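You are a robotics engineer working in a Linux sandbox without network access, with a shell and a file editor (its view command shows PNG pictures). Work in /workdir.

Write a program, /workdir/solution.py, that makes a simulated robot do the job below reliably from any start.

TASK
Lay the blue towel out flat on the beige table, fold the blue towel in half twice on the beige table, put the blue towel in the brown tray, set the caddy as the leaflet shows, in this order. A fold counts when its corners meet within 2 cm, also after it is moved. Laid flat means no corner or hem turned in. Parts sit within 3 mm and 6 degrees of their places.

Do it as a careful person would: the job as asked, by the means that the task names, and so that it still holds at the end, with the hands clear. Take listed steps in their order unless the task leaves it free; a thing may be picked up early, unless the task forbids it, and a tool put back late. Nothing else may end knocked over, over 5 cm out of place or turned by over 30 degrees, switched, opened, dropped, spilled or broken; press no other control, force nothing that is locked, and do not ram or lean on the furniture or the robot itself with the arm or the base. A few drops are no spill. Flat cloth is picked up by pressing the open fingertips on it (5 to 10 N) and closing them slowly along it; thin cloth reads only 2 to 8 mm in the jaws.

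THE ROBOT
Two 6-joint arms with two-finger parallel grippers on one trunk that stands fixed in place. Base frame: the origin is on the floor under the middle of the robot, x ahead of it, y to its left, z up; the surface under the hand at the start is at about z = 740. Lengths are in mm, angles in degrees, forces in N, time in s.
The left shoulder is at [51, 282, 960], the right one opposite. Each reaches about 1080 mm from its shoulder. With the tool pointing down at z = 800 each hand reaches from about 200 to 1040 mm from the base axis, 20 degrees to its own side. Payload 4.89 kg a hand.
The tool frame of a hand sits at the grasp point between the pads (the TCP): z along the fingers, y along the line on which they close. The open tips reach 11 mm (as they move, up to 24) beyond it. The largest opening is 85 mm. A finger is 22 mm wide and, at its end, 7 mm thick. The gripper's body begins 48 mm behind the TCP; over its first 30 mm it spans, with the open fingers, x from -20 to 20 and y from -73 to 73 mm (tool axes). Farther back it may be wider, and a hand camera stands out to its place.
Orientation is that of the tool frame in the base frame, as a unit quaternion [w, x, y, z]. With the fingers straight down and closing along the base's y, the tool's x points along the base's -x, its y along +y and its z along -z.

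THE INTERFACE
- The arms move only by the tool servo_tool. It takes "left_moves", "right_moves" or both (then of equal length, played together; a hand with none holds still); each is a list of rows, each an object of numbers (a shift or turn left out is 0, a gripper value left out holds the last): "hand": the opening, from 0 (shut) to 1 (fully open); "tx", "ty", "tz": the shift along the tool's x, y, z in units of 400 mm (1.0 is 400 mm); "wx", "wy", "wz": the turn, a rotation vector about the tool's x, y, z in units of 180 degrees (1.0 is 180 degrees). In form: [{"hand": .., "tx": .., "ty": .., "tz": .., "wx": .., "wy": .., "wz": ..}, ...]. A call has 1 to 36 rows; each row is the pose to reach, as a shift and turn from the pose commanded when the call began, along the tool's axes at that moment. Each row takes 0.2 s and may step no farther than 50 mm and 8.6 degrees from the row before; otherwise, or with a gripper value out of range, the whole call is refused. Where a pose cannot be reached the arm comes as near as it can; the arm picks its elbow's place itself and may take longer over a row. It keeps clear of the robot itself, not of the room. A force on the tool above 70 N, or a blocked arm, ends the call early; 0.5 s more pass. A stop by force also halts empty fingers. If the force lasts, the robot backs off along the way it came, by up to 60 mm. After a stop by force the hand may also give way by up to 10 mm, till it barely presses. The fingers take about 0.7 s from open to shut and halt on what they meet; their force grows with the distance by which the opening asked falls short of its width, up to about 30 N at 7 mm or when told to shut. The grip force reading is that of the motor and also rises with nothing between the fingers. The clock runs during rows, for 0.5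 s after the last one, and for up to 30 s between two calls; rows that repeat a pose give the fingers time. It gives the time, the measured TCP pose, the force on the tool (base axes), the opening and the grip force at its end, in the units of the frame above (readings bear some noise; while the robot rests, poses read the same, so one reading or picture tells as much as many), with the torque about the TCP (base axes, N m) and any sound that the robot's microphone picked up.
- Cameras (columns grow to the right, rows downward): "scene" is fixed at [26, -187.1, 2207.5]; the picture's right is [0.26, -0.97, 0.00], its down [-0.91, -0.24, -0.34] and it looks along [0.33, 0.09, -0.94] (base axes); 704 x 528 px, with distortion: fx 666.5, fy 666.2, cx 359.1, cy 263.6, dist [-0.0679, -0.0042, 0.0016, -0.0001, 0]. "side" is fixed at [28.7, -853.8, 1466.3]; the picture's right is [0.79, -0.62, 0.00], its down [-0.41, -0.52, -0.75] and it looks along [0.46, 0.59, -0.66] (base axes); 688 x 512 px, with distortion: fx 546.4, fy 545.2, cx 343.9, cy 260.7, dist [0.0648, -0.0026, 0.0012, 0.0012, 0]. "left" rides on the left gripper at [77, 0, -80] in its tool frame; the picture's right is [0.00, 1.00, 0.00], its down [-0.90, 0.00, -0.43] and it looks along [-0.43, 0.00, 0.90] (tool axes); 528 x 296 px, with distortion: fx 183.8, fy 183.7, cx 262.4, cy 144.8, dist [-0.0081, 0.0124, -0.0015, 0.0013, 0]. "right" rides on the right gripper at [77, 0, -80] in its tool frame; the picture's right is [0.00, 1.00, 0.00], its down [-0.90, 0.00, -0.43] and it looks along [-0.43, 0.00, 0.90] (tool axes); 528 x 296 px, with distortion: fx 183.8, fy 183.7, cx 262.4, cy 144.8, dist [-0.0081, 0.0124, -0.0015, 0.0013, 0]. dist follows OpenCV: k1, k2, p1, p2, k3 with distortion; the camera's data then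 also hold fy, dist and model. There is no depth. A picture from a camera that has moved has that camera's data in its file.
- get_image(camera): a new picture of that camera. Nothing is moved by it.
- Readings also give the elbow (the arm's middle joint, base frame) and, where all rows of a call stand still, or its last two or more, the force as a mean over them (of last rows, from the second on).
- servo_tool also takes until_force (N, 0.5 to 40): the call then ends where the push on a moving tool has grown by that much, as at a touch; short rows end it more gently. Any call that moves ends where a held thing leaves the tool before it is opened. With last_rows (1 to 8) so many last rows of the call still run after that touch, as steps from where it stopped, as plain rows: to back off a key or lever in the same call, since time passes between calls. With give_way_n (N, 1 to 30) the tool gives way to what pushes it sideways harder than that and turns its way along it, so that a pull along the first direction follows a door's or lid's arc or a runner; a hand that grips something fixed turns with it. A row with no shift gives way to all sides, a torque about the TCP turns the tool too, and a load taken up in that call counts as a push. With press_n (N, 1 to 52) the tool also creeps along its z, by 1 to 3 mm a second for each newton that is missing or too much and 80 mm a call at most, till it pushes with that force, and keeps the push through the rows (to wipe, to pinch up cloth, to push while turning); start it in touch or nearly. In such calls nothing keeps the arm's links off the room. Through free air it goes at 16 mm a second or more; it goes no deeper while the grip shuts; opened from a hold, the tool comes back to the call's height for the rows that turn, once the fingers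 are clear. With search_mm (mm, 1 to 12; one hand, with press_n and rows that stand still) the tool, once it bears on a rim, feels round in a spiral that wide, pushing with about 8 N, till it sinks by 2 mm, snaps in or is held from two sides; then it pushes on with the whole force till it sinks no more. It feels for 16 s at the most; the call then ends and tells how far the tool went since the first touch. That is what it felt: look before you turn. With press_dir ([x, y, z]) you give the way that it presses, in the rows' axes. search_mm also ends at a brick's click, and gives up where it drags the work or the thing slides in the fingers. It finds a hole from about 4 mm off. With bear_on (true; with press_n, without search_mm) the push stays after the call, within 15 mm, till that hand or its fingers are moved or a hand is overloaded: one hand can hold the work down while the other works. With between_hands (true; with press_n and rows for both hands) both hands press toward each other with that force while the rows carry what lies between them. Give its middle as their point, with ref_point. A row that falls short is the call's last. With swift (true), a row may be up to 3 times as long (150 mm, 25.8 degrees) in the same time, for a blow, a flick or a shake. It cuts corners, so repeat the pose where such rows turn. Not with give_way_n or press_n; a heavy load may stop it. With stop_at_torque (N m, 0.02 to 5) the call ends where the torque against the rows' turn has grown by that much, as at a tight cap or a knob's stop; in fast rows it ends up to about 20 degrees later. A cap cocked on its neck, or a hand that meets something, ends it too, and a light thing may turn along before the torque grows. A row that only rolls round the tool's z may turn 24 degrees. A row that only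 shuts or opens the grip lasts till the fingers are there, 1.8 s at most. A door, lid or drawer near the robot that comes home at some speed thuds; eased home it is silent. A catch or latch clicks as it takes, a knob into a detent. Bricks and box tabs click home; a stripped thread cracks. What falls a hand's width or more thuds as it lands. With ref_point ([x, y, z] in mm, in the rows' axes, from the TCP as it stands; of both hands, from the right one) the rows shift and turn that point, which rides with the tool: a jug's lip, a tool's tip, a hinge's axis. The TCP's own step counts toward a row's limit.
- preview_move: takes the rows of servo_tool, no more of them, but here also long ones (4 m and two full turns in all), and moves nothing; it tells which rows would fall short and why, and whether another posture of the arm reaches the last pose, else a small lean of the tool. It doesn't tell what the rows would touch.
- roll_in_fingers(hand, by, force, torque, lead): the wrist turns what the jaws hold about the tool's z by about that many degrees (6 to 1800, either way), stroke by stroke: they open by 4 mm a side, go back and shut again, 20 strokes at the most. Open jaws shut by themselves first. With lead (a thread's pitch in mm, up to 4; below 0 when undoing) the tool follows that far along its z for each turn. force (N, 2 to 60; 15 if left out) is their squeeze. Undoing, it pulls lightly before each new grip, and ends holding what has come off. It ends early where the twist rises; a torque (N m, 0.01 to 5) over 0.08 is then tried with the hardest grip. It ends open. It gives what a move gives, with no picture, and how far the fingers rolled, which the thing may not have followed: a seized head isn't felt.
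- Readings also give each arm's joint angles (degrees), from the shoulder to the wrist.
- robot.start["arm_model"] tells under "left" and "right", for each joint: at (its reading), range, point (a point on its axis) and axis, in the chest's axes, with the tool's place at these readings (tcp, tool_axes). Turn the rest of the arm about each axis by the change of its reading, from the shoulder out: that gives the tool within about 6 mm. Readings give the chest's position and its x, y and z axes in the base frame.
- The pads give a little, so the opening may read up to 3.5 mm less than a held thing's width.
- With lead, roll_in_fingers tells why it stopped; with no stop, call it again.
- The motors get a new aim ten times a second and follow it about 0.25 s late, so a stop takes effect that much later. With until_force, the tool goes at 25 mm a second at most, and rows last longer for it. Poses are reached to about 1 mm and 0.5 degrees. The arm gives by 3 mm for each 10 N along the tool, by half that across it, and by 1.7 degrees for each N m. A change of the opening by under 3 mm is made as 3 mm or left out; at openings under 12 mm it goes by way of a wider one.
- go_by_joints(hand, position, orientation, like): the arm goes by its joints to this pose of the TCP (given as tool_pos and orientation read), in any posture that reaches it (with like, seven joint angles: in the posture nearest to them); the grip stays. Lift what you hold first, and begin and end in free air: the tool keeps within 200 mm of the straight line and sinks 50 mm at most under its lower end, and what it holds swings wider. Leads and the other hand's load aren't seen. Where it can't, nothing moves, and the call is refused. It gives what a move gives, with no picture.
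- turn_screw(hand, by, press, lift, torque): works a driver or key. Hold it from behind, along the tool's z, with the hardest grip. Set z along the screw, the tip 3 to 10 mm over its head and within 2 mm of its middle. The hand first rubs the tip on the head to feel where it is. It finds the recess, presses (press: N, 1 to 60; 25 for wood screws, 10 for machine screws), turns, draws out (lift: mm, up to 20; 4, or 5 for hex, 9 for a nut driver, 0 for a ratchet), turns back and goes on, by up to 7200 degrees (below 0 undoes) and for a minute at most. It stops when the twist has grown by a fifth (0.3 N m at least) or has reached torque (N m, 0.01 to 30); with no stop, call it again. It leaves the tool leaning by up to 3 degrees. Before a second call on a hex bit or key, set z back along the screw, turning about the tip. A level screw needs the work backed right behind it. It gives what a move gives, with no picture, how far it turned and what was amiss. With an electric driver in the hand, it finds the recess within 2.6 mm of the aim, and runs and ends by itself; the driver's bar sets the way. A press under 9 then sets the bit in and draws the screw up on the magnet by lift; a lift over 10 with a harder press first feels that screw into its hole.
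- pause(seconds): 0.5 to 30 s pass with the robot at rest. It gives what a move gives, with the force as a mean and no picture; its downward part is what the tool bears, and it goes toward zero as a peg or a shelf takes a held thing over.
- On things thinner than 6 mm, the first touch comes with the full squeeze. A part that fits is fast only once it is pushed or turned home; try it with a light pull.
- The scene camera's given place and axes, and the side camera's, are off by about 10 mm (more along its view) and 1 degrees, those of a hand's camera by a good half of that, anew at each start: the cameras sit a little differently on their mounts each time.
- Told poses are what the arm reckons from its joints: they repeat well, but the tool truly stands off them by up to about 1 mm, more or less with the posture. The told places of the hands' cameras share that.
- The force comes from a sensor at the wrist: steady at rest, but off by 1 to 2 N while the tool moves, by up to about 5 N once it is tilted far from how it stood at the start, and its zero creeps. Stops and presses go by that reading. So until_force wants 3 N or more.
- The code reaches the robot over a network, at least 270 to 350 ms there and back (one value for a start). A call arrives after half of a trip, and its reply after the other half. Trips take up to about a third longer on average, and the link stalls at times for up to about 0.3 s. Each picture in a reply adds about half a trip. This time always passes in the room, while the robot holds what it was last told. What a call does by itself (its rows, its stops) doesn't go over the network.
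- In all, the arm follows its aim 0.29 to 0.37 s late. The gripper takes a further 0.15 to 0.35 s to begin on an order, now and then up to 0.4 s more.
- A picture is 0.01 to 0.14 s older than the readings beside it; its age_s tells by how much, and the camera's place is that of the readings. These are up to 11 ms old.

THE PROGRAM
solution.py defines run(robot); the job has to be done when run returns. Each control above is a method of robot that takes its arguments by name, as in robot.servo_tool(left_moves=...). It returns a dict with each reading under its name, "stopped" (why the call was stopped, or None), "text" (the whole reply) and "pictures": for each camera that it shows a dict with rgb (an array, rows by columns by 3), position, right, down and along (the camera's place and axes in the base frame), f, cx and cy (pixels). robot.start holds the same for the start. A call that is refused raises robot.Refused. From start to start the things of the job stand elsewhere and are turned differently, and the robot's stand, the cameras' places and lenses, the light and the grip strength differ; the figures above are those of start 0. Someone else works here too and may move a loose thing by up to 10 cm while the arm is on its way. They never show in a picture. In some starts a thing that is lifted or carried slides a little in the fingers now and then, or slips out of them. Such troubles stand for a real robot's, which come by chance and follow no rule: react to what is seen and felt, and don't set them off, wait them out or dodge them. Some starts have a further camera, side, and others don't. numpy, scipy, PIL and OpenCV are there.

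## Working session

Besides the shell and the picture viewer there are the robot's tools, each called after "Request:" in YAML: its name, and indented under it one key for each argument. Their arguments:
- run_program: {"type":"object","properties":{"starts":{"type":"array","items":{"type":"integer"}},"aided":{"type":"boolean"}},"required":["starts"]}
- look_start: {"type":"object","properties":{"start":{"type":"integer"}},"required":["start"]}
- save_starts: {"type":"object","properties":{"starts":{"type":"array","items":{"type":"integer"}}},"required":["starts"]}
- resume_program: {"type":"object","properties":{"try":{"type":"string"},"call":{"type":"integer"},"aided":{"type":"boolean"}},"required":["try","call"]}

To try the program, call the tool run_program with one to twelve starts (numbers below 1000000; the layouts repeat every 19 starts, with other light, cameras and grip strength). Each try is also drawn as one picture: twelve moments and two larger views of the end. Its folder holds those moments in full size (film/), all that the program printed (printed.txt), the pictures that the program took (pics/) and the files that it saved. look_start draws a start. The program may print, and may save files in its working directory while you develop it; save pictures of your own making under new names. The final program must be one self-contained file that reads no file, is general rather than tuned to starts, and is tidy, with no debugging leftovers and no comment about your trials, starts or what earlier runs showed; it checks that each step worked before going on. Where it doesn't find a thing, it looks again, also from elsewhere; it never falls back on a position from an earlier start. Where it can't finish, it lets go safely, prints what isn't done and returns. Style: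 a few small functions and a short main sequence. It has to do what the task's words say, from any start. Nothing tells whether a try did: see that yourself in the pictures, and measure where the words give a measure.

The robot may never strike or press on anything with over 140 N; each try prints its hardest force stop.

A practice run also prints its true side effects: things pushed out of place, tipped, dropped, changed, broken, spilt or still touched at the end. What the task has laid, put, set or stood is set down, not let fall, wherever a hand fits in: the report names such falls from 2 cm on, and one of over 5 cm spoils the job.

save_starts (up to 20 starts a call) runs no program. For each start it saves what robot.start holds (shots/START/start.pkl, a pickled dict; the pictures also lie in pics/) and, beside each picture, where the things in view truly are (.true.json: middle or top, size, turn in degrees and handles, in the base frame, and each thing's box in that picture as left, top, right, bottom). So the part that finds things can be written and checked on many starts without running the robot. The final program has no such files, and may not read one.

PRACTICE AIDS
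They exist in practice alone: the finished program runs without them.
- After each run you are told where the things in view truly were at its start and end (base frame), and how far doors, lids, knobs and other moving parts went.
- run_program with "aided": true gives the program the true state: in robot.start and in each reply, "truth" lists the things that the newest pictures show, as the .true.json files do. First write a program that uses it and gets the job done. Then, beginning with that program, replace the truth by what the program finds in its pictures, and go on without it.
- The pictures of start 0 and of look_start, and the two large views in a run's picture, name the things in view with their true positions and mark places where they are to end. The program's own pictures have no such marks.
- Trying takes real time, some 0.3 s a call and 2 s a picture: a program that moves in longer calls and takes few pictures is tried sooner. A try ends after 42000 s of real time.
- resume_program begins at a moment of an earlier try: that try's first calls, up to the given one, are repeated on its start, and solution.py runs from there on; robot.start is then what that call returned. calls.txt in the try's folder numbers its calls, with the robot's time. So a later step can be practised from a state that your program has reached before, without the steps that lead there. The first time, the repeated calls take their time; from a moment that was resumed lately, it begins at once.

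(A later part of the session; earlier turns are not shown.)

```bash
cd /workdir && cat src/base.py src/view.py src/room.py
```

```text
import contextlib
import copy
import itertools
import math
from collections import namedtuple

import cv2
import numpy as np
from scipy import ndimage, optimize
from scipy.spatial.transform import Rotation

HANDS = ("left", "right")
SIDE = {"left": 1, "right": -1}
OTHER = {"left": "right", "right": "left"}
ARM_BASE = {"left": np.array([60.0, 420.0]), "right": np.array([60.0, -420.0])}
UP = np.array([0.0, 0.0, 1.0])
TABLE_Z = 740.0
OPEN = 85.0
NEAREST = 285.0


class Trouble(Exception):
    """A step that could not be done."""


# ---------------------------------------------------------------- geometry

def size(v):
    return float(np.linalg.norm(v))


def unit(v):
    return np.asarray(v, float) / max(size(v), 1e-9)


def at(xy, z):
    return np.array([xy[0], xy[1], z], float)


def lifted(places, z):
    return np.concatenate([places, np.full_like(places[..., :1], z)], -1)


def heading(v):
    return math.degrees(math.atan2(v[1], v[0]))


def along(angle):
    return np.array([math.cos(math.radians(angle)), math.sin(math.radians(angle))])


def across(v):
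    return np.array([-v[1], v[0]])


def wrap(angle, period=360.0):
    return (angle + period / 2) % period - period / 2


def rotation(degrees):
    return Rotation.from_rotvec(np.radians(degrees)).as_matrix()


def tool_axes(yaw, lean):
    """Fingers down, turned by yaw, then swung so that the tips lean along the level vector lean (degrees)."""
    return rotation([lean[1], -lean[0], 0]) @ rotation(UP * yaw) @ np.diag([-1.0, 1.0, -1.0])


def tip_reach(width):
    """How far the fingertips stand beyond the TCP at this opening."""
    return 24.0 - 57.15 + math.sqrt(57.15 ** 2 - (width / 2 - 5.5) ** 2)


def bearing(hand, point):
    return heading(np.asarray(point[:2]) - ARM_BASE[hand])


def distance(hand, point):
    return size(np.asarray(point[:2]) - ARM_BASE[hand])


def lean_to_reach(hand, point):
    """The least lean with which the arm reaches this point: outward if it is far, inward if it is very near."""
    if distance(hand, point) < NEAREST:
        return along(bearing(hand, point)) * math.degrees((distance(hand, point) - NEAREST) / 242)
    for lean in range(0, 76, 3):
        cos, sin = along(lean)
        out = math.sqrt(max((distance(hand, point) - 242 * sin) ** 2 - 127 ** 2, 0)) - 100 * cos
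        if math.hypot(out, point[2] + 242 * cos - 100 * sin - 960) < 795:
            break
    return along(bearing(hand, point)) * lean


# ---------------------------------------------------------------- motion

Pose = namedtuple("Pose", "pos yaw lean width", defaults=(None,) * 4)


class Rig:
    """The robot, moved by poses in the base frame. A pose's fields left as None keep their value."""

    def __init__(self, robot):
        self.robot = robot
        self.state = dict(robot.start)
        self.aim = {h: Pose(yaw=0.0, width=OPEN) for h in HANDS}
        self.aim = {h: self.commanded(h) for h in HANDS}

    def position(self, hand):
        return np.array(self.state[hand + "_tool_pos"], float)

    def axes(self, hand):
        return Rotation.from_quat(np.roll(self.state[hand + "_orientation"], -1)).as_matrix()

    def width(self, hand):
        return self.state[hand + "_gripper_width"]

    def force(self, hand):
        return np.array(self.state[hand + "_contact_force"], float)

    def commanded(self, hand):
        """The pose that the motors aim at: the measured one, less what the arm gives under load."""
        axes, last = self.axes(hand), self.aim[hand]
        push = axes.T @ self.force(hand)
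        give = axes @ (push * (0.15, 0.15, 0.3)) * (size(push) > 3)
        lean = unit(axes[:2, 2]) * math.degrees(math.atan2(size(axes[:2, 2]), -axes[2, 2]))
        yaw = heading(rotation([-lean[1], lean[0], 0]) @ -axes[:, 0])
        return Pose(self.position(hand) - give, last.yaw + wrap(yaw - last.yaw), lean, last.width)

    def legs(self, hand, poses):
        chain = [self.aim[hand]]
        for pose in poses:
            chain.append(Pose(*(old if new is None else np.array(new, float) for old, new in zip(chain[-1], pose))))
        return list(zip(chain, chain[1:]))

    def rows(self, hand, steps):
        origin, axes = self.commanded(hand).pos, self.axes(hand)
        rows = []
        for step in steps:
            shift = axes.T @ (step.pos - origin) / 400
            spin = Rotation.from_matrix(axes.T @ tool_axes(step.yaw, step.lean)).as_rotvec() / math.pi
            values = [*shift, *spin, np.clip(step.width / OPEN, 0, 1)]
            rows.append(dict(zip(("tx", "ty", "tz", "wx", "wy", "wz", "hand"), map(float, values))))
        return rows

    def move(self, paths, speed=210.0, jaw_speed=500.0, hold=0, **options):
        """Take the hands through their lists of poses together. Returns why they fell short, or None."""
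        legs = {h: self.legs(h, poses) for h, poses in paths.items()}
        counts = [max(row_count(a, b, speed, jaw_speed) for a, b in group) for group in zip(*legs.values())]
        steps = {h: [Pose(*(x + (y - x) * k / n for x, y in zip(a, b))) for (a, b), n in zip(legs[h], counts) for k in range(1, n + 1)]
                 for h in legs}
        for first in range(0, sum(counts) + hold, 36):
            part = {h: (s + s[-1:] * hold)[first:first + 36] for h, s in steps.items()}
            self.state.update(self.robot.servo_tool(**{h + "_moves": self.rows(h, s) for h, s in part.items()}, **options))
            why = self.settle({h: s[-1] for h, s in part.items()}, "press_n" in options)
            if why:
                return why
        return None

    def settle(self, goals, pressed):
        """Note where the hands stand after a call, and tell why if that is not at their goals."""
        why = self.state["stopped"]
        for hand in HANDS:
            goal = self.aim[hand] = goals.get(hand, self.aim[hand])
            true = self.commanded(hand)
            short = size(true.pos - goal.pos) > 7 or size([true.yaw - goal.yaw, *(true.lean - goal.lean)]) > 3
            if short or hand in goals and (pressed or self.state["stopped"]):
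                self.aim[hand] = true._replace(yaw=wrap(true.yaw))
            if short and hand in goals and not pressed:
                why = why or f"the {hand} arm fell short"
        return why

    def reach(self, paths, **options):
        """Move through free air, where falling short is a trouble."""
        why = self.move(paths, **options)
        if why:
            raise Trouble(why)

    def go(self, hand, pos=None, yaw=None, lean=None, width=None, **options):
        return self.move({hand: [Pose(pos, yaw, lean, width)]}, **options)

    def picture(self, camera):
        self.state.update(self.robot.get_image(camera=camera))
        return self.state["pictures"][camera]


def row_count(a, b, speed, jaw_speed):
    swing = size([b.yaw - a.yaw, size(b.lean - a.lean)])
    return max(1, math.ceil(max(size(b.pos - a.pos) / speed, swing / 36, abs(b.width - a.width) / jaw_speed) / 0.2 - 1e-6))


# ---------------------------------------------------------------- pictures

# Colours as log(red / green) and log(blue / green), counted from the table's own beige.
TINTS = [("beige", 0, 0), ("white", -0.055, 0.10), ("white", -0.09, 0.19), ("teal", -0.24, 0.11), ("teal", -0.45, 0.16),
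         ("brown", 0.21, -0.14), ("brown", 0.18, 0), ("pink", 0.18, 0.19), ("blue", -0.30, 0.40), ("blue", -0.55, 0.58)]


def paint(rgb):
    """A mask for each colour of the job's things. The blur round teal and blue things doesn't count as white."""
    light = np.log(cv2.GaussianBlur(rgb.astype(np.float32), (0, 0), 0.8) + 2)
    tint = light[..., ::2] - light[..., 1:2]
    weight = np.exp(-(((tint - (0.12, -0.26)) / (0.14, 0.10)) ** 2).sum(-1) + light[..., 1])
    counts = np.histogram2d(*tint.reshape(-1, 2).T, 100, [(-0.5, 0.5)] * 2, weights=weight.ravel())[0]
    peak = np.array(np.unravel_index(ndimage.gaussian_filter(counts, 1).argmax(), counts.shape)) / 100 - 0.495
    table = np.abs(tint - peak).max(-1) < 0.03
    tint -= tint[table].mean(0)
    nearest = np.argmin([(tint[..., 0] - a) ** 2 + (tint[..., 1] - b) ** 2 for _, a, b in TINTS], 0)
    shade = light.max(-1) - np.median(light[table].max(-1))
    masks = {name: np.isin(nearest, [k for k, t in enumerate(TINTS) if t[0] == name]) for name, _, _ in TINTS}
    masks = {name: mask & (shade > (-0.9 if name in ("beige", "white", "pink") else -1.7)) for name, mask in masks.items()}
    masks["white"] &= ~ndimage.binary_dilation(ndimage.binary_opening(masks["teal"] | masks["blue"]), iterations=3)
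    return masks


class Chart:
    """A level square of the room as a picture: rows run along x, columns along y."""

    def __init__(self, centre, half, step):
        self.corner, self.step = np.asarray(centre[:2], float) - half, step
        self.grid = self.place(np.moveaxis(np.indices((int(2 * half / step) + 1,) * 2), 0, -1))

    def place(self, cells):
        return self.corner + np.asarray(cells) * self.step

    def cell(self, places):
        return (np.asarray(places)[..., :2] - self.corner) / self.step

    def read(self, image, places):
        return sample(image, self.cell(places)[..., ::-1])

    def outline(self, mask):
        rims = cv2.findContours(mask.astype(np.uint8), cv2.RETR_EXTERNAL, cv2.CHAIN_APPROX_NONE)[0]
        return self.place(max(rims, key=len)[:, 0, ::-1])


def sample(image, pixels):
    """The image's values at these (column, row) places; 0 outside it."""
    return ndimage.map_coordinates(image, np.moveaxis(pixels, -1, 0)[::-1], output=float, order=1)


class View:
    """A picture with its camera, to go between pixels and the base frame. For a hand's camera, jaws is the opening."""

    def __init__(self, picture, jaws=None):
        self.rgb = picture["rgb"]
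        self.masks, self.distances = paint(self.rgb), {}
        self.clear = np.pad(np.ones(np.subtract(self.rgb.shape[:2], 6), np.float32), 3)
        if jaws is not None:
            finger = int(268 - 0.62 * jaws)
            self.clear[160:, :finger] = self.clear[160:, -finger:] = self.clear[280:] = 0
        self.origin = np.array(picture["position"], float)
        self.axes = Rotation.from_matrix(np.array([picture[k] for k in ("right", "down", "along")]).T).as_matrix()
        self.lens = np.array([[picture["f"], 0, picture["cx"]], [0, picture.get("fy", picture["f"]), picture["cy"]], [0, 0, 1.0]])
        self.dist = np.array(picture.get("dist", np.zeros(5)), float)

    def mounted(self, error):
        """This view with the camera shifted (mm) and turned (degrees) along its own axes."""
        view = copy.copy(self)
        view.origin, view.axes = self.origin + self.axes @ error[:3], self.axes @ rotation(error[3:])
        return view

    def pixels(self, points):
        q = (np.asarray(points, float) - self.origin) @ self.axes
        depth = np.maximum(q[..., 2], 1e-3)
        x, y = np.clip(q[..., 0] / depth, -1.8, 1.8), np.clip(q[..., 1] / depth, -1.8, 1.8)
        k1, k2, p1, p2, k3 = self.dist
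        r2 = x * x + y * y
        radial = 1 + r2 * (k1 + r2 * (k2 + r2 * k3))
        u = x * radial + 2 * p1 * x * y + p2 * (r2 + 2 * x * x)
        v = y * radial + p1 * (r2 + 2 * y * y) + 2 * p2 * x * y
        return np.stack([u, v], -1) * np.diag(self.lens)[:2] + self.lens[:2, 2]

    def rays(self, pixels):
        flat = cv2.undistortPoints(np.asarray(pixels, float).reshape(-1, 1, 2), self.lens, self.dist)[:, 0]
        rays = np.c_[flat, np.ones(len(flat))] @ self.axes.T
        return rays / np.linalg.norm(rays, axis=1, keepdims=True)

    def on_level(self, pixels, z):
        rays = self.rays(pixels)
        return (self.origin + rays * ((z - self.origin[2]) / np.minimum(rays[:, 2:], -0.01)))[:, :2]

    def plan(self, image, chart, z):
        """What this image shows of the chart's places at height z."""
        return sample(image * self.clear, self.pixels(lifted(chart.grid, z)))

    def edges(self, colour):
        """Each pixel's distance from the patches of this colour, below 0 within them."""
        if colour not in self.distances:
            mask = ndimage.binary_fill_holes(cv2.medianBlur(self.masks[colour].astype(np.uint8), 3))
            signed = np.where(mask, 0.5 - ndimage.distance_transform_edt(mask), ndimage.distance_transform_edt(~mask) - 0.5)
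            self.distances[colour] = cv2.GaussianBlur(signed, (0, 0), 0.8)
        return self.distances[colour]


# ---------------------------------------------------------------- the room

TRAVEL_Z = 900.0
TOWEL_WIDTH, TOWEL_LENGTH = 270.0, 455.0
PARTS = (MUG, JAR, LID, DISH, SOAP)


def stance(hand, place, z, yaw=None, width=None):
    return Pose(at(place, z), yaw, lean_to_reach(hand, at(place, z)), width)


def in_reach(hand, place, least=360, most=780):
    return ARM_BASE[hand] + along(bearing(hand, place)) * np.clip(distance(hand, place), least, most)


def table_corners(view):
    """The least and the greatest x and y of the table top in a view."""
    chart = Chart((700, 0), 1100, 5.0)
    top = ndimage.binary_opening(view.plan(view.masks["beige"], chart, TABLE_Z) > 0.5, iterations=4)
    labels = ndimage.label(ndimage.binary_dilation(top, iterations=10))[0]
    if top.sum() < 4000:
        raise Trouble("the table is not in view")
    return np.percentile(chart.grid[top & (labels == np.bincount(labels[top]).argmax())], [0.3, 99.7], axis=0)


class Room:
    """The robot and what it has found out about the table."""

    def __init__(self, robot):
        self.rig = Rig(robot)
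        self.mounts = {hand: np.zeros(6) for hand in HANDS}
        self.poses, self.feet = {}, dict.fromkeys((CADDY, TRAY, *PARTS), TABLE_Z)
        self.table = self.zone = None

    def look(self, hand):
        return View(self.rig.picture(hand), self.rig.width(hand)).mounted(self.mounts[hand])

    def travel(self, hand, place, z, yaw=None, width=None):
        """Take an empty hand over the things on the table to a new place."""
        here = self.rig.aim[hand].pos
        path = [Pose(at(here, TRAVEL_Z))] * int(here[2] < TRAVEL_Z - 10)
        path += [stance(hand, place, max(z, TRAVEL_Z), yaw, width)] + [stance(hand, place, z)] * int(z < TRAVEL_Z)
        self.rig.reach({hand: path}, hold=1)

    def look_from(self, hand, place, z, yaw=0.0):
        self.travel(hand, place, z, yaw, OPEN)
        return self.look(hand)

    def nearer_hand(self, *places):
        return min(HANDS, key=lambda hand: max(distance(hand, place) for place in places))

    def post(self, hand):
        """Where a hand overlooks its own side of the table."""
        return in_reach(hand, (self.table[0, 0] + 170, self.table[:, 1].mean() + SIDE[hand] * 380))

    def stand_by(self, hand):
        """Take a hand out of the other one's way."""
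        place = in_reach(hand, (430, self.table[:, 1].mean() + SIDE[hand] * 530), 330)
        if size(self.rig.aim[hand].pos - at(place, 1050)) > 20:
            self.travel(hand, place, 1050, 0.0)

    def overviews(self, hand):
        """Views of this hand's side of the table, from one place after another."""
        for shift, yaw in (((0, 0), 0), ((60, 210), 0), ((-40, -150), -30), ((100, -260), 0), ((40, 60), 30)):
            yield self.look_from(hand, in_reach(hand, self.post(hand) + np.multiply(shift, (1, SIDE[hand]))), 1100, yaw * SIDE[hand])

    def search(self, hand, shape):
        """Look for a thing all over the table."""
        views = []
        for view in self.overviews(hand):
            views.append(view)
            least = 0.85 if shape in PARTS and len(views) < 4 else 0.55
            pose = spot(views, shape, self.poses.get(shape, at(self.post(hand), 0)), 700, self.feet[shape], least)
            if pose is not None:
                return pose
        raise Trouble(f"the {shape.name} is not to be found")

    def locate(self, hand, shape, yaw, z=TRAVEL_Z):
        """Find a thing's exact pose from above it, and search for it if it is no longer there."""
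        for _ in range(4):
            old = self.poses[shape]
            pose = spot([self.look_from(hand, old, z, yaw)], shape, old, 160, self.feet[shape])
            self.poses[shape] = self.search(hand, shape) if pose is None else pose
            if pose is not None and size(pose[:2] - old[:2]) < 25:
                return pose
        raise Trouble(f"the {shape.name} is not clearly seen")

    def calibrate(self, hand, shape, z):
        """Find a thing and, by looking at it from all round, how the hand's camera sits."""
        for _ in range(3):
            pose = self.poses[shape] = self.search(hand, shape)
            views = [self.look(hand)]
            for yaw, rise, lean in ((-70, 0, 0), (-25, 110, 18), (20, 0, 0), (75, 50, 0)):
                place = pose[:2] + along(yaw) * (20 - 5 * lean)
                self.rig.move({hand: [Pose(at(place, z + rise), yaw, lean_to_reach(hand, at(place, z + rise)) + along(yaw) * lean)]}, hold=1)
                views.append(self.look(hand))
            error = mount_error(views, shape, pose)
            if error is not None:
                self.mounts[hand] = error
                return [view.mounted(error) for view in views]
        raise Trouble(f"the {hand} camera's views of the {shape.name} disagree")


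def footprint(room, shape):
    return posed(shape.points, room.poses[shape], 0)[:, :2]


def gap_to(room, shape, place):
    """How far a place is from a thing; below 0 within it."""
    return -cv2.pointPolygonTest(cv2.convexHull(footprint(room, shape).astype(np.float32)), tuple(map(float, place)), True)


def survey(room):
    """Find the table and everything on it, and choose where the towel is to lie."""
    room.table = table_corners(View(room.rig.picture("scene")))
    room.rig.move({hand: [Pose(at(room.rig.aim[hand].pos, 1100)), stance(hand, room.post(hand), 1100)] for hand in HANDS})
    views = room.calibrate("right", TRAY, 990)
    room.poses[TRAY] = spot(views, TRAY, room.poses[TRAY], 50, least=0)
    room.stand_by("right")
    views = room.calibrate("left", CADDY, 910)
    room.poses[CADDY] = facing_the_mug(views[3], spot(views, CADDY, room.poses[CADDY], 50, least=0))
    views += itertools.islice(room.overviews("left"), 3)
    for shape in PARTS:
        pose = spot(views, shape, at(room.post("left"), 0), 600)
        room.poses[shape] = room.search("left", shape) if pose is None else pose
    edge = table_corners(room.look_from("left", in_reach("left", room.post("left") - (110, 60)), 1100))
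    room.table[0, 0], room.table[1, 1] = edge[0, 0], edge[1, 1]
    room.zone = towel_zone(room)


def nearest_x(y, half):
    """How near to the robot both hands get, fingers down, this far to either side of y."""
    return max(ARM_BASE[h][0] + math.sqrt(max(NEAREST ** 2 - (y + SIDE[h] * half - ARM_BASE[h][1]) ** 2, 0)) for h in HANDS)


def towel_zone(room):
    """The middle of the flat towel: between tray and caddy, and as near the robot as the arms can work."""
    y = (footprint(room, TRAY)[:, 1].max() + footprint(room, CADDY)[:, 1].min()) / 2 + 8
    return np.array([max(room.table[0, 0] + 45, nearest_x(y, 200) - 30) + TOWEL_WIDTH / 2, y])
```

```bash
cd /workdir && cat src/cloth.py src/towel.py
```

```text
# ---------------------------------------------------------------- seeing the towel

# A pointed place of the towel's outline: where it is, which way the cloth lies, and the share of cloth around it.
Tip = namedtuple("Tip", "place inward share")


class Cloth:
    """The towel on the table, as one view shows it."""

    def __init__(self, room, view, z=TABLE_Z + 4):
        self.view, self.z, self.chart = view, z, Chart(room.zone, 620, 2.0)
        on_table = np.all((self.chart.grid > room.table[0] - 60) & (self.chart.grid < room.table[1] - 10), -1)
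        labels = ndimage.label((view.plan(view.masks["blue"], self.chart, z) > 0.5) & on_table)[0]
        if np.count_nonzero(labels) < 300:
            raise Trouble("the towel is not in view")
        self.mask = ndimage.binary_fill_holes(labels == np.bincount(labels[labels > 0]).argmax())
        self.points, self.outline = self.chart.grid[self.mask], self.chart.outline(self.mask)
        self.margin = ndimage.distance_transform_edt(view.plan(view.clear, self.chart, z) > 0.99) * self.chart.step
        self.whole = self.margin[self.mask].min() > 5
        self.middle = (self.points.min(0) + self.points.max(0)) / 2
        self.spread = len(self.points) * self.chart.step ** 2 / (TOWEL_WIDTH * TOWEL_LENGTH)

    def tips(self, bluntest=0.38):
        disc = cv2.getStructuringElement(cv2.MORPH_ELLIPSE, (27, 27))
        shares = self.chart.read(cv2.filter2D(self.mask.astype(float), -1, disc / disc.sum()), self.outline)
        shares += np.arange(len(shares)) * 1e-9
        pointed = (shares == ndimage.minimum_filter1d(shares, 41, mode="wrap")) & (shares < bluntest)
        pointed &= self.chart.read(self.margin, self.outline) > 20
        return [Tip(place, unit(self.points[np.linalg.norm(self.points - place, axis=1) < 50].mean(0) - place), share)
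                for place, share in zip(self.outline[pointed], shares[pointed])]

    def tip_near(self, place, within):
        tips = [tip for tip in self.tips(0.41) if size(tip.place - place) < within]
        if not tips:
            raise Trouble("the towel shows no corner where one should be")
        return min(tips, key=lambda tip: size(tip.place - place))

    def box(self):
        """The corners of the least rectangle round the towel (near and far, each right and left) and its sides."""
        box = cv2.minAreaRect(self.outline.astype(np.float32))
        corners = cv2.boxPoints(box)
        right, left = (pair[pair[:, 0].argsort()] for pair in corners[corners[:, 1].argsort()].reshape(2, 2, 2))
        return np.stack([right, left], 1), np.sort(box[1]) + self.chart.step

    def corner(self, place, inwards):
        """The square corner that just holds the layers near a place; inwards are the two ways along its sides."""
        rim = self.outline[np.linalg.norm(self.outline - place, axis=1) < 45]
        if len(rim) < 15:
            raise Trouble("the towel shows no corner where one should be")
        return np.linalg.solve(inwards, np.percentile(rim @ np.transpose(inwards), 4, axis=0))

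    def corners(self):
        """The towel's own corners, in the order of its box's."""
        box = self.box()[0]
        return np.array([[self.corner(box[i, k], sides_from(box, i, k)) for k in (0, 1)] for i in (0, 1)])

    def edge_share(self, a, b):
        """How much of the way between two places shows a hem, as outline or as a dark line."""
        light = np.log(cv2.GaussianBlur(self.view.rgb[..., 2].astype(np.float32), (0, 0), 0.7) + 2)
        dark = self.view.plan(ndimage.grey_closing(light, 7) - light, self.chart, self.z)
        rim = ndimage.binary_dilation(self.mask, iterations=2) & ~ndimage.binary_erosion(self.mask, iterations=2)
        line = np.maximum(ndimage.maximum_filter(np.clip(dark / 0.15, 0, 1), 3) * self.mask, rim)
        s, offsets = np.linspace(0.05, 0.95, 60)[:, None, None], np.arange(-40, 41, 2.0)[:, None]
        total = np.zeros(len(offsets))
        for row in self.chart.read(line, a + (b - a) * s + across(unit(b - a)) * offsets):
            total = ndimage.maximum_filter1d(total, 3) + row
        return total.max() / len(s)


def sides_from(corners, i, k):
    """The ways from one corner along the towel's length and along its width."""
    return np.array([unit(corners[i, 1 - k] - corners[i, k]), unit(corners[1 - i, k] - corners[i, k])])


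def see_towel(room, place, z, thickness=4):
    """Look at the whole towel from above, with the other hand out of the way."""
    hand = room.nearer_hand(place)
    room.stand_by(OTHER[hand])
    for height in (z, z + 80, 1200, 1250):
        cloth = Cloth(room, room.look_from(hand, place, height), TABLE_Z + thickness)
        if cloth.whole:
            break
        place = cloth.middle
    return cloth


def lies_flat(cloth):
    """Whether the towel shows its full size, with all four corners and no hem turned in."""
    box, sides = cloth.box()
    gaps = [min((size(tip.place - corner) for tip in cloth.tips(0.40)), default=np.inf) for corner in box.reshape(4, 2)]
    print("FLAT?", sides, "%.3f" % cloth.spread, np.round(gaps), [round(t.share, 2) for t in cloth.tips(0.42)])
    return cloth.spread > 0.97 and max(gaps) < 30


# ---------------------------------------------------------------- handling the towel

# How far inside the cloth's edge the inner finger stands for lifting, and the outer one outside it.
LIFT_DEPTH, OVERREACH = 42.0, 13.0
LAY_Z = TABLE_Z + 34
LAYER, MAX_TILT = 3.3, 24.0


def has_cloth(rig, hand):
    return rig.aim[hand].width < 1 and rig.width(hand) > 1.5


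def haul(rig, paths, speed=150, **options):
    """Move hands that hold the towel through their lists of poses."""
    why = rig.move(paths, speed=speed, **options)
    if not all(has_cloth(rig, hand) for hand in paths):
        raise Trouble("the towel slipped out of the fingers")
    if why and "until_force" not in options:
        raise Trouble(why)


def clearance(room, place):
    """How far a place is from the tray's wall, from the other things and from the table's front edge."""
    return min(abs(gap_to(room, TRAY, place) + 4) - 4, place[0] - room.table[0, 0] + 10,
               *(gap_to(room, shape, place) for shape in (CADDY, *PARTS)))


def can_pinch(room, hand, place, inward):
    """Whether the fingers get down on both sides of this place of the towel's edge."""
    fingers = place + np.outer(np.linspace(-OVERREACH - 4, LIFT_DEPTH + 4, 4), inward)
    return min(clearance(room, finger) for finger in fingers) > 13 and NEAREST - 30 < distance(hand, fingers.mean(0)) < 940


def pinch_yaw(inward, turn=0.0):
    """The yaw with which the jaws close along a direction, and which allows a later turn."""
    return min(wrap(heading(inward) + np.array([90, -90])), key=lambda yaw: max(abs(yaw), abs(yaw + turn)))


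def fingertip_at(hand, point, side, width, tilt):
    """The pose that has the tip of the finger on this side at a point, with the fingers leaning by tilt."""
    lean = tilt + lean_to_reach(hand, point + at(-4.2 * tilt, 24))
    return Pose(point - rotation([lean[1], -lean[0], 0]) @ at(side * width / 2, -tip_reach(width)), None, lean, width)


def astride(hand, place, inward, width, thickness):
    """The pose with the inner fingertip on a place of the cloth, and the outer one on the table beside it."""
    tilt = inward * min(math.degrees(thickness / (width + 7)), MAX_TILT)
    return fingertip_at(hand, at(place, TABLE_Z + thickness), inward, width, tilt)


def grasp_cloth(rig, hand, edge, inward, depth, layers=1):
    """Press the open fingertips down astride the cloth's edge, and draw the outer one up to the inner one."""
    first, *rest = (astride(hand, edge + inward * depth, inward, width, layers * LAYER)
                    for width in np.linspace(depth + OVERREACH, 6 + 6 * layers, 4))
    rig.reach({hand: [first._replace(pos=at(first.pos, 850)), Pose(first.pos + UP * 25)]})
    rig.go(hand, first.pos - UP * 12, speed=50, until_force=4)
    say(rig, "touch %.1f" % (rig.position(hand)[2] - first.pos[2]), [hand])
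    rest = [pose._replace(pos=pose.pos + rig.aim[hand].pos - first.pos) for pose in rest]
    rig.move({hand: [*rest, Pose(width=0)]}, speed=22, press_n=7)
    rig.go(hand, rig.position(hand) + UP * 12, speed=60)
    say(rig, "shut", [hand])
    if has_cloth(rig, hand) and rig.state[hand + "_grasp_force"] < 12:
        rig.move({hand: [Pose(width=3.3), Pose(width=0)]})
        say(rig, "again", [hand])
    peek(rig, "shut", hand)
    return has_cloth(rig, hand)


def pinch(room, hand, place, inward, yaw=None, depth=LIFT_DEPTH, layers=1, find=None):
    """Look closely at the towel's edge, and pinch it at the tip there, or at the place that find picks."""
    if not can_pinch(room, hand, place, inward):
        raise Trouble("there is no room for the fingers at the towel's edge")
    for _ in range(3):
        cloth = Cloth(room, room.look_from(hand, place, TRAVEL_Z, pinch_yaw(inward) if yaw is None else yaw), TABLE_Z + layers * LAYER)
        place = find(cloth) if find else cloth.tip_near(place, 35).place
        if grasp_cloth(room.rig, hand, place, inward, depth, layers):
            return place
        let_go(room.rig, {hand: -inward / 2})
    raise Trouble("the fingers catch no cloth")


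def let_go(rig, strokes):
    """Open the hands and stroke what they held outward, so that it falls flat."""
    rig.move({hand: [Pose(width=max(30, rig.width(hand) + 22))] for hand in strokes}, hold=1)
    rig.move({hand: [stance(hand, rig.aim[hand].pos[:2] + way * 40, rig.aim[hand].pos[2] + rise) for rise in (12, 90)]
              for hand, way in strokes.items()}, speed=120)


def draw(room, hand, way):
    """Hoist the towel in one hand, and draw it along the table toward that hand's side through a list of (y, z)."""
    here = room.rig.aim[hand].pos
    lane = [stance(hand, in_reach(hand, room.zone + (-45, SIDE[hand] * y), 300, 960), z, 0) for y, z in way]
    haul(room.rig, {hand: [stance(hand, here, max(here[2], 900)), *lane]}, speed=180)


def lay_down(room, hand):
    """Lay the towel that hangs from one hand lengthwise on the table."""
    room.stand_by(OTHER[hand])
    draw(room, hand, ((-100, 1200), (-230, 1280), (-215, 1170), (0, 1075), (140, 950), (205, LAY_Z + 35)))
    let_go(room.rig, {hand: np.zeros(2)})


def put_down(room):
    """After a mishap: bring what the hands still hold back to the table, and take them away."""
    rig = room.rig
    for hand in sorted(HANDS, key=lambda hand: rig.aim[hand].pos[2]):
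        if has_cloth(rig, hand) and rig.aim[hand].pos[2] > 850 and not has_cloth(rig, OTHER[hand]):
            with contextlib.suppress(Trouble):
                lay_down(room, hand)
        rig.go(hand, width=50, hold=2)
    for hand in HANDS:
        with contextlib.suppress(Trouble):
            room.stand_by(hand)


def abreast(middle, span, way, yaws):
    """Paths for both hands, a span apart to either side of a middle, through a list of (x shift, z)."""
    return {hand: [stance(hand, middle + (x, SIDE[hand] * span / 2), z, yaws[hand]) for x, z in way] for hand in HANDS}


def stretch(room, yaws):
    """Raise the towel between both hands and draw it taut. Returns the hands' span."""
    rig = room.rig
    haul(rig, {hand: [stance(hand, rig.aim[hand].pos, max(rig.aim[hand].pos[2], 850))] for hand in HANDS})
    haul(rig, abreast(room.zone, 350, [(0, 1060)], yaws))
    haul(rig, abreast(room.zone, 560, [(0, 1060)], yaws), until_force=3)
    say(rig, "taut %.0f" % size(rig.position("left") - rig.position("right")))
    peek(rig, "taut")
    return size(rig.position("left") - rig.position("right"))


def lay_out(room, yaws, way=1):
    """Lay the towel down from both hands: flat if they hold a long hem, else doubled, with its corners showing."""
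    span = stretch(room, yaws)
    if -70 < span - TOWEL_LENGTH < -15:
        path = [(way * x, z) for x, z in ((-170, 1055), (-130, 975), (70, 800), (110, LAY_Z))]
        haul(room.rig, abreast(room.zone, span - 14, path, yaws))
        let_go(room.rig, {hand: unit((way, SIDE[hand] * 0.8)) for hand in HANDS})
    else:
        middle, span = room.zone + (0, 32), min(span - 40, 415)
        near = max(-110, nearest_x(middle[1], span / 2) - middle[0])
        haul(room.rig, abreast(middle, span, [(130, 1040), (100, 950), (near + 25, 810), (near, LAY_Z + 5)], yaws))
        let_go(room.rig, {hand: along(SIDE[hand] * 90) for hand in HANDS})


def take_any_tip(room, hand, cloth):
    """Pinch the towel at a sharp tip far from the hand's side, or else where it is broadest."""
    tips = [tip for tip in cloth.tips() if can_pinch(room, hand, tip.place, tip.inward)]
    if tips:
        tip = min(tips, key=lambda tip: tip.share + SIDE[hand] * tip.place[1] / 2000)
        print("TIP", tip, len(tips))
        pinch(room, hand, tip.place, tip.inward)
        return
    depth = ndimage.distance_transform_edt(cloth.mask)[cloth.mask] * cloth.chart.step
    _, place = max(zip(depth[::20], cloth.points[::20]), key=lambda pair: min(pair[0], clearance(room, pair[1]) - 30))
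    room.travel(hand, place, TRAVEL_Z, 0)
    if not grasp_cloth(room.rig, hand, place - (0, 14), along(90), LIFT_DEPTH):
        raise Trouble("the fingers catch no cloth")


def lay_from_tip(room, cloth):
    """Trail the towel from one hand and take its hindmost corner with the other. Returns whether both laid it down."""
    holder = room.nearer_hand(room.zone)
    taker, side = OTHER[holder], SIDE[holder]
    take_any_tip(room, holder, cloth)
    draw(room, holder, ((-190, 1150), (-230, 1310), (-215, 1275), (255, 1085)))
    peek(room.rig, "trailed")
    trailed = Cloth(room, room.look_from(taker, room.zone + (-45, -side * 100), 950))
    tip = min(trailed.tips(), key=lambda tip: side * tip.place[1], default=None)
    print("TRAILING", tip, tip and size(tip.place - room.rig.position(holder)[:2]))
    if tip is None or size(tip.place - room.rig.position(holder)[:2]) < 210:
        lay_down(room, holder)
        return False
    pinch(room, taker, tip.place, tip.inward)
    lay_out(room, dict.fromkeys(HANDS, 0))
    return True


def long_hem(room, cloth):
    """The two corners, right and left, of a long hem that lies on top; None if there is none to take."""
    hems = []
    for right, left in itertools.combinations(sorted(cloth.tips(), key=lambda tip: tip.place[1]), 2):
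        hem = left.place - right.place
        if -65 < size(hem) - TOWEL_LENGTH < 25 and abs(heading(hem) - 90) < 60:
            free = can_pinch(room, "right", right.place, right.inward) and can_pinch(room, "left", left.place, left.inward)
            shown = cloth.edge_share(right.place, left.place)
            print("HEM", right, left, round(size(hem)), round(shown, 2), free)
            if free and shown > 0.6:
                merit = shown - abs(size(hem) - TOWEL_LENGTH) / 300 - right.share - left.share
                hems.append((merit, {"right": right, "left": left}))
    return max(hems, key=lambda hem: hem[0], default=(0, None))[1]


def lay_from_hem(room, cloth, hem):
    """Lift the towel by the corners of a long hem, and draw it out flat behind them."""
    edge = hem["left"].place - hem["right"].place
    turn = 90 - heading(edge)
    for hand in HANDS:
        pinch(room, hand, hem[hand].place, hem[hand].inward, pinch_yaw(hem[hand].inward, turn))
    way = np.sign((cloth.points.mean(0) - hem["left"].place) @ across(edge))
    lay_out(room, {hand: room.rig.aim[hand].yaw + turn for hand in HANDS}, way)


def lay_flat(room):
    """Spread the towel till it is seen to lie flat and free. Returns its corners."""
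    doubled = False
    for _ in range(ATTEMPTS):
        try:
            cloth = see_towel(room, room.zone, 1120)
            if lies_flat(cloth) and min(clearance(room, corner) for corner in cloth.corners().reshape(4, 2)) > 3:
                return cloth.corners()
            hem, doubled = long_hem(room, cloth) if doubled or cloth.spread > 0.75 else None, False
            if hem:
                lay_from_hem(room, cloth, hem)
            else:
                doubled = lay_from_tip(room, cloth)
        except Trouble:
            put_down(room)
    raise Trouble("the towel could not be laid flat")
ATTEMPTS = 7
```

```bash
cd /workdir && cat src/fold.py src/dev.py exp/r.py exp/e8.py exp/e9.py
```

```text
# ---------------------------------------------------------------- folding the towel

# By the number of layers: how far from the edge they are pinched, how far from their corner, and how far
# beyond the hinder finger they then unroll.
DEPTHS, SHIFTS, FLAPS = {1: 41.0, 2: 48.0, 4: 48.0}, {1: 28.0, 2: 45.0, 4: 58.0}, {1: 41.0, 2: 55.0}
# The second fold makes the inner layers creep out, so the first one lays its hem this far to the right.
CREEP = {"left": 17.0, "right": 5.0}
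STRIP_WIDTH = TOWEL_WIDTH / 2 + 6
TRAY_FLOOR = TABLE_Z + 5


def pinch_edge(room, hand, corner, inward, aside, layers):
    """Pinch all layers of an edge, with the camera over their corner. Returns where the inner finger has pinned them."""
    shift, yaw = aside * SHIFTS[layers], heading(aside)
    edge = pinch(room, hand, corner + shift, inward, yaw, DEPTHS[layers], layers, lambda cloth: cloth.corner(corner, (inward, aside)) + shift)
    return edge + inward * DEPTHS[layers]


def leading(hand, place, z, way, width=0):
    """The pose that has the hinder fingertip over a place, with the fingers leaning the way that they go."""
    return fingertip_at(hand, at(place, z), -way, width, way * 15)


def rising(hand, start, way, z, radius):
    """The poses that lift a pinched edge and start it on its way."""
    return [leading(hand, start + way * radius * run, z + radius * up, way) for run, up in ((0.15, 0.3), (0.5, 0.55), (1, 0.68))]


def landing(hand, end, way, z, radius):
    """The poses that bring a pinched edge down, on an arc about the crease."""
    return [leading(hand, end - way * radius * (1 - cos), z + radius * sin, way) for cos, sin in map(along, (40, 28, 15, 0))]


def lay_edges(rig, spots, z, width=60):
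    """Pin the cloth at each hand's (place, way) with the hinder finger, and open the other, so that the edge unrolls."""
    haul(rig, {hand: [leading(hand, place, z, way)] for hand, (place, way) in spots.items()}, speed=60, hold=1)
    peek(rig, "pinned", [*spots][-1])
    say(rig, "pinned", spots)
    rig.move({hand: [leading(hand, place, z, way, w) for w in np.linspace(max(rig.width(hand), 6) + 8, width, 7)]
              for hand, (place, way) in spots.items()}, hold=2)
    peek(rig, "opened", [*spots][-1])
    rig.move({hand: [Pose(rig.aim[hand].pos + at(way * 10, 70))] for hand, (_, way) in spots.items()}, speed=100)


def is_oblong(cloth, width, length):
    """Whether the folded towel has the outline that it has when its corners meet."""
    sides = cloth.box()[1]
    fill = cloth.spread * TOWEL_WIDTH * TOWEL_LENGTH / sides.prod()
    print("OBLONG?", sides, "%.3f" % fill, cloth.corners().reshape(4, 2).round().tolist())
    return np.all(np.abs(sides - (width, length)) < 35) and fill > 0.8


def shortfall(room, hand, corner, inward, aside):
    """By how much the hem in this hand would fall short of the corner under it: twice the strip's excess width."""
    points = Cloth(room, room.look(hand), TABLE_Z + 6).points - corner
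    band = points[np.abs(points @ aside - 12) < 10] @ inward
    if len(band) < 100:
        raise Trouble("the fold is not in view")
    print("WIDTH", hand, np.percentile(band, [1, 99]), corners_now(room.rig))
    return 2 * (np.ptp(np.percentile(band, [1, 99])) / 0.98 - STRIP_WIDTH)


def fold_lengthwise(room, corners):
    """Lay the far hem on the near one with both hands. Returns the strip's corners."""
    rig, radius, paths, ends, sides = room.rig, TOWEL_WIDTH / 2 - FLAPS[1], {}, {}, {}
    for hand, k in (("left", 1), ("right", 0)):
        aside, inward = sides[hand] = sides_from(corners, 1, k)
        paths[hand] = rising(hand, pinch_edge(room, hand, corners[1, k], inward, aside, 1) - aside * 4, inward, TABLE_Z + 20, radius)
        ends[hand] = corners[0, k] + aside * (SHIFTS[1] + SIDE[hand] * CREEP[hand]) - inward * FLAPS[1]
    taut = {"left": -sides["left"][0] * (CREEP["left"] - CREEP["right"] + 6), "right": np.zeros(2)}
    for _ in range(3):
        haul(rig, {hand: paths[hand] + landing(hand, ends[hand] + taut[hand], sides[hand][1], TABLE_Z + 20, radius) for hand in HANDS}, speed=120, hold=1)
        gaps = {hand: shortfall(room, hand, corners[0, k], *sides[hand][::-1]) for hand, k in (("left", 1), ("right", 0))}
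        print("GAPS", gaps)
        if max(map(abs, gaps.values())) < 11:
            break
        paths = {hand: landing(hand, ends[hand] + taut[hand], sides[hand][1], TABLE_Z + 20, radius)[-2::-1] for hand in HANDS}
        ends = {hand: ends[hand] + sides[hand][1] * np.clip(gaps[hand], -25, 25) * (abs(gaps[hand]) > 6) for hand in HANDS}
    lay_edges(rig, {hand: (ends[hand], sides[hand][1]) for hand in HANDS}, TABLE_Z + 10, 68)
    strip = see_towel(room, (3 * corners[0] + corners[1]).mean(0) / 4, 1030, 7)
    if not is_oblong(strip, TOWEL_WIDTH / 2, TOWEL_LENGTH):
        raise Trouble("the first fold is askew")
    return strip.corners()


def fold_across(room, corners):
    """Draw the strip clear of the tray, and lay its left end on its right end. Returns the packet's corners."""
    rig, radius, (inward, aside) = room.rig, TOWEL_LENGTH / 2 - FLAPS[2], sides_from(corners, 0, 1)
    hand, slide = room.nearer_hand(*corners[0]), -inward * np.clip(65 - gap_to(room, TRAY, corners[:, 0].mean(0)), 0, 45)
    room.stand_by(OTHER[hand])
    start = pinch_edge(room, hand, corners[0, 1], inward, aside, 2) + slide
    path = [leading(hand, start, TABLE_Z + 22, inward), *rising(hand, start, inward, TABLE_Z + 30, radius)]
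    offset = aside * SHIFTS[2] - inward * FLAPS[2]
    corner = corners[0, 0] + slide
    end = corner + offset
    for _ in range(4):
        haul(rig, {hand: path + landing(hand, end, inward, TABLE_Z + 30, radius)}, speed=120, hold=1)
        corner = Cloth(room, room.look(hand), TABLE_Z + 7).corner(end - offset, (-inward, aside))
        gap = corner + offset - end
        print("GOAL", corner, gap, corners_now(rig))
        if size(gap) < 6:
            break
        path = landing(hand, end, inward, TABLE_Z + 30, radius)[-2::-1]
        end = end + gap * 1.4
    lay_edges(rig, {hand: (end, inward)}, TABLE_Z + 19, 75)
    packet = see_towel(room, corner + aside * TOWEL_WIDTH / 4 - inward * TOWEL_LENGTH / 4, 960, 12)
    if not is_oblong(packet, TOWEL_WIDTH / 2, TOWEL_LENGTH / 2):
        raise Trouble("the second fold is askew")
    return packet.corners()


def put_in_tray(room, corners):
    """Lift the packet by its open end, and lay it lengthwise in the tray."""
    rig, (inward, aside) = room.rig, sides_from(corners, 0, 0)
    hand = room.nearer_hand(corners[0, 0], room.poses[TRAY])
    room.stand_by(OTHER[hand])
    tray = room.locate(hand, TRAY, 0, 1020)
    way = along(wrap(tray[2], 180))
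    turn = wrap(heading(-way) - heading(inward))
    start = pinch_edge(room, hand, corners[0, 0], inward, aside, 4)
    lane, yaw = tray[:2] - across(way) * (TOWEL_WIDTH / 4 + 3 - SHIFTS[4]), rig.aim[hand].yaw + turn
    haul(rig, {hand: [*(stance(hand, start + inward * run, z) for run, z in ((10, 850), (60, 940), (120, 1010))),
                      stance(hand, lane - way * 120, 1010, yaw)]}, hold=2)
    peek(rig, "hung", hand)
    haul(rig, {hand: [stance(hand, lane + way * run, z) for run, z in ((-115, 955), (-80, 925), (25, 845))]}, speed=100)
    lay_edges(rig, {hand: (lane + way * (112 - DEPTHS[4]), way)}, TRAY_FLOOR + RELEASE, 78)
    packet = see_towel(room, tray[:2], 980, 17)
    room.poses[TRAY] = fit(packet.view, TRAY, tray, TABLE_Z)[:3]
    print("IN TRAY", room.poses[TRAY], max(gap_to(room, TRAY, place) for place in packet.outline))
    if not is_oblong(packet, TOWEL_WIDTH / 2, TOWEL_LENGTH / 2) or max(gap_to(room, TRAY, place) for place in packet.outline) > -7:
        raise Trouble("the towel doesn't lie neatly in the tray")


def stow_towel(room):
    """Lay the towel flat, fold it twice and put it in the tray; if a step goes wrong, begin again."""
    for _ in range(ROUNDS):
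        corners = lay_flat(room)
        try:
            return put_in_tray(room, fold_across(room, fold_lengthwise(room, corners)))
        except Trouble:
            put_down(room)
    raise Trouble("the towel could not be folded and put in the tray")
ROUNDS = 1
RELEASE = 32


import pickle, sys, time as _time
sys.stdout = open("log.txt", "w", buffering=1)
np.set_printoptions(precision=1, suppress=True)
TRUE = {"mug": "tooth mug", "bud jar": "bud jar", "jar lid": "jar lid", "soap dish": "guest soap dish", "soap": "pink guest soap", "caddy": "basin caddy", "tray": "towel tray"}
_n = [0]
def truth(rig, name="blue towel"):
    t = rig.state.get("truth")
    if isinstance(t, dict):
        t = t.get("things", t)
    for a in t or []:
        if a["name"] == name:
            return {k: v for k, v in a.items() if k in ("centre", "yaw", "tilt", "foot_top_z", "own_corners", "lies_open")}
def say(rig, tag, hands=HANDS):
    print(tag, "t=%.1f" % rig.state["time"], "stop:", rig.state["stopped"] and rig.state["stopped"][:60], *["| %s %s F %s w %.1f g %.1f" % (h[0], rig.state[h + "_tool_pos"], rig.state[h + "_contact_force"], rig.width(h), rig.state[h + "_grasp_force"]) for h in hands])
_look = Room.look
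def _l(self, hand):
    view = _look(self, hand)
    _n[0] += 1
    f = sys._getframe(1)
    while f.f_code.co_name in ("look_from", "overviews", "<listcomp>", "<genexpr>"):
        f = f.f_back
    tag = f.f_code.co_name.replace("_", "")
    st = {k: v for k, v in self.rig.state.items() if k not in ("pictures", "arm_model")}
    pickle.dump({"pics": {hand: self.rig.state["pictures"][hand]}, "state": st, "mount": self.mounts[hand], "zone": self.zone, "table": self.table,
                 "poses": {s.name: (p, self.feet[s]) for s, p in self.poses.items()}}, open("s%03d_%s.pkl" % (_n[0], tag), "wb"))
    print("LOOK", _n[0], tag, hand, "t=%.1f" % st["time"], *([corners_now(self.rig)] if tag in ("seetowel", "layfromtip") else []))
    return view
Room.look = _l
_settle = Rig.settle
def _s(self, goals, pressed):
    why = _settle(self, goals, pressed)
    if why and "force on the tool changed" not in why:
        print("WHY t=%.1f" % self.state["time"], why, {h: (g.pos.round(), round(float(g.yaw)), g.lean.round(), self.position(h), self.state[h + "_joint angles"]) for h, g in goals.items()})
    return why
Rig.settle = _s
_init = Trouble.__init__
def _t(self, *a):
    print("TROUBLE", *a)
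    _init(self, *a)
Trouble.__init__ = _t
def corners_now(rig):
    t = truth(rig)
    return t and (" ".join("(%d,%d,%d)" % tuple(c) for c in t.get("own_corners", [])), t.get("lies_open"))
def peek(rig, tag, cam=None):
    cam = cam or ("side" if "side" in rig.robot.start["pictures"] else "scene")
    pic = rig.picture(cam)
    _n[0] += 1
    st = {k: v for k, v in rig.state.items() if k not in ("pictures", "arm_model")}
    pickle.dump({"pics": {cam: pic}, "state": st}, open("s%03d_%s.pkl" % (_n[0], tag), "wb"))
    print("PEEK", _n[0], tag, cam, "t=%.1f" % st["time"], corners_now(rig))


def run(robot):
    room, t = restore(robot)
    with contextlib.suppress(Trouble):
        corners = see_towel(room, room.zone, 1120).corners()
        print("CORNERS", corners.reshape(4, 2).round().tolist())
        put_in_tray(room, fold_across(room, fold_lengthwise(room, corners)))


def run(robot):
    room = Room(robot)
    survey(room)
    print("SURVEY", room.table, room.zone, room.mounts, {s.name: p for s, p in room.poses.items()})
    clear_the_zone(room)
    room.locate("left", CADDY, 0, 940)
    for shape in PARTS:
        set_part(room, shape)
    room.stand_by("left")


def run(robot):
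    room = Room(robot)
    survey(room)
    print("SURVEY", room.table, room.zone)
    try:
        clear_the_zone(room)
        stow_towel(room)
    except Trouble:
        pass
```

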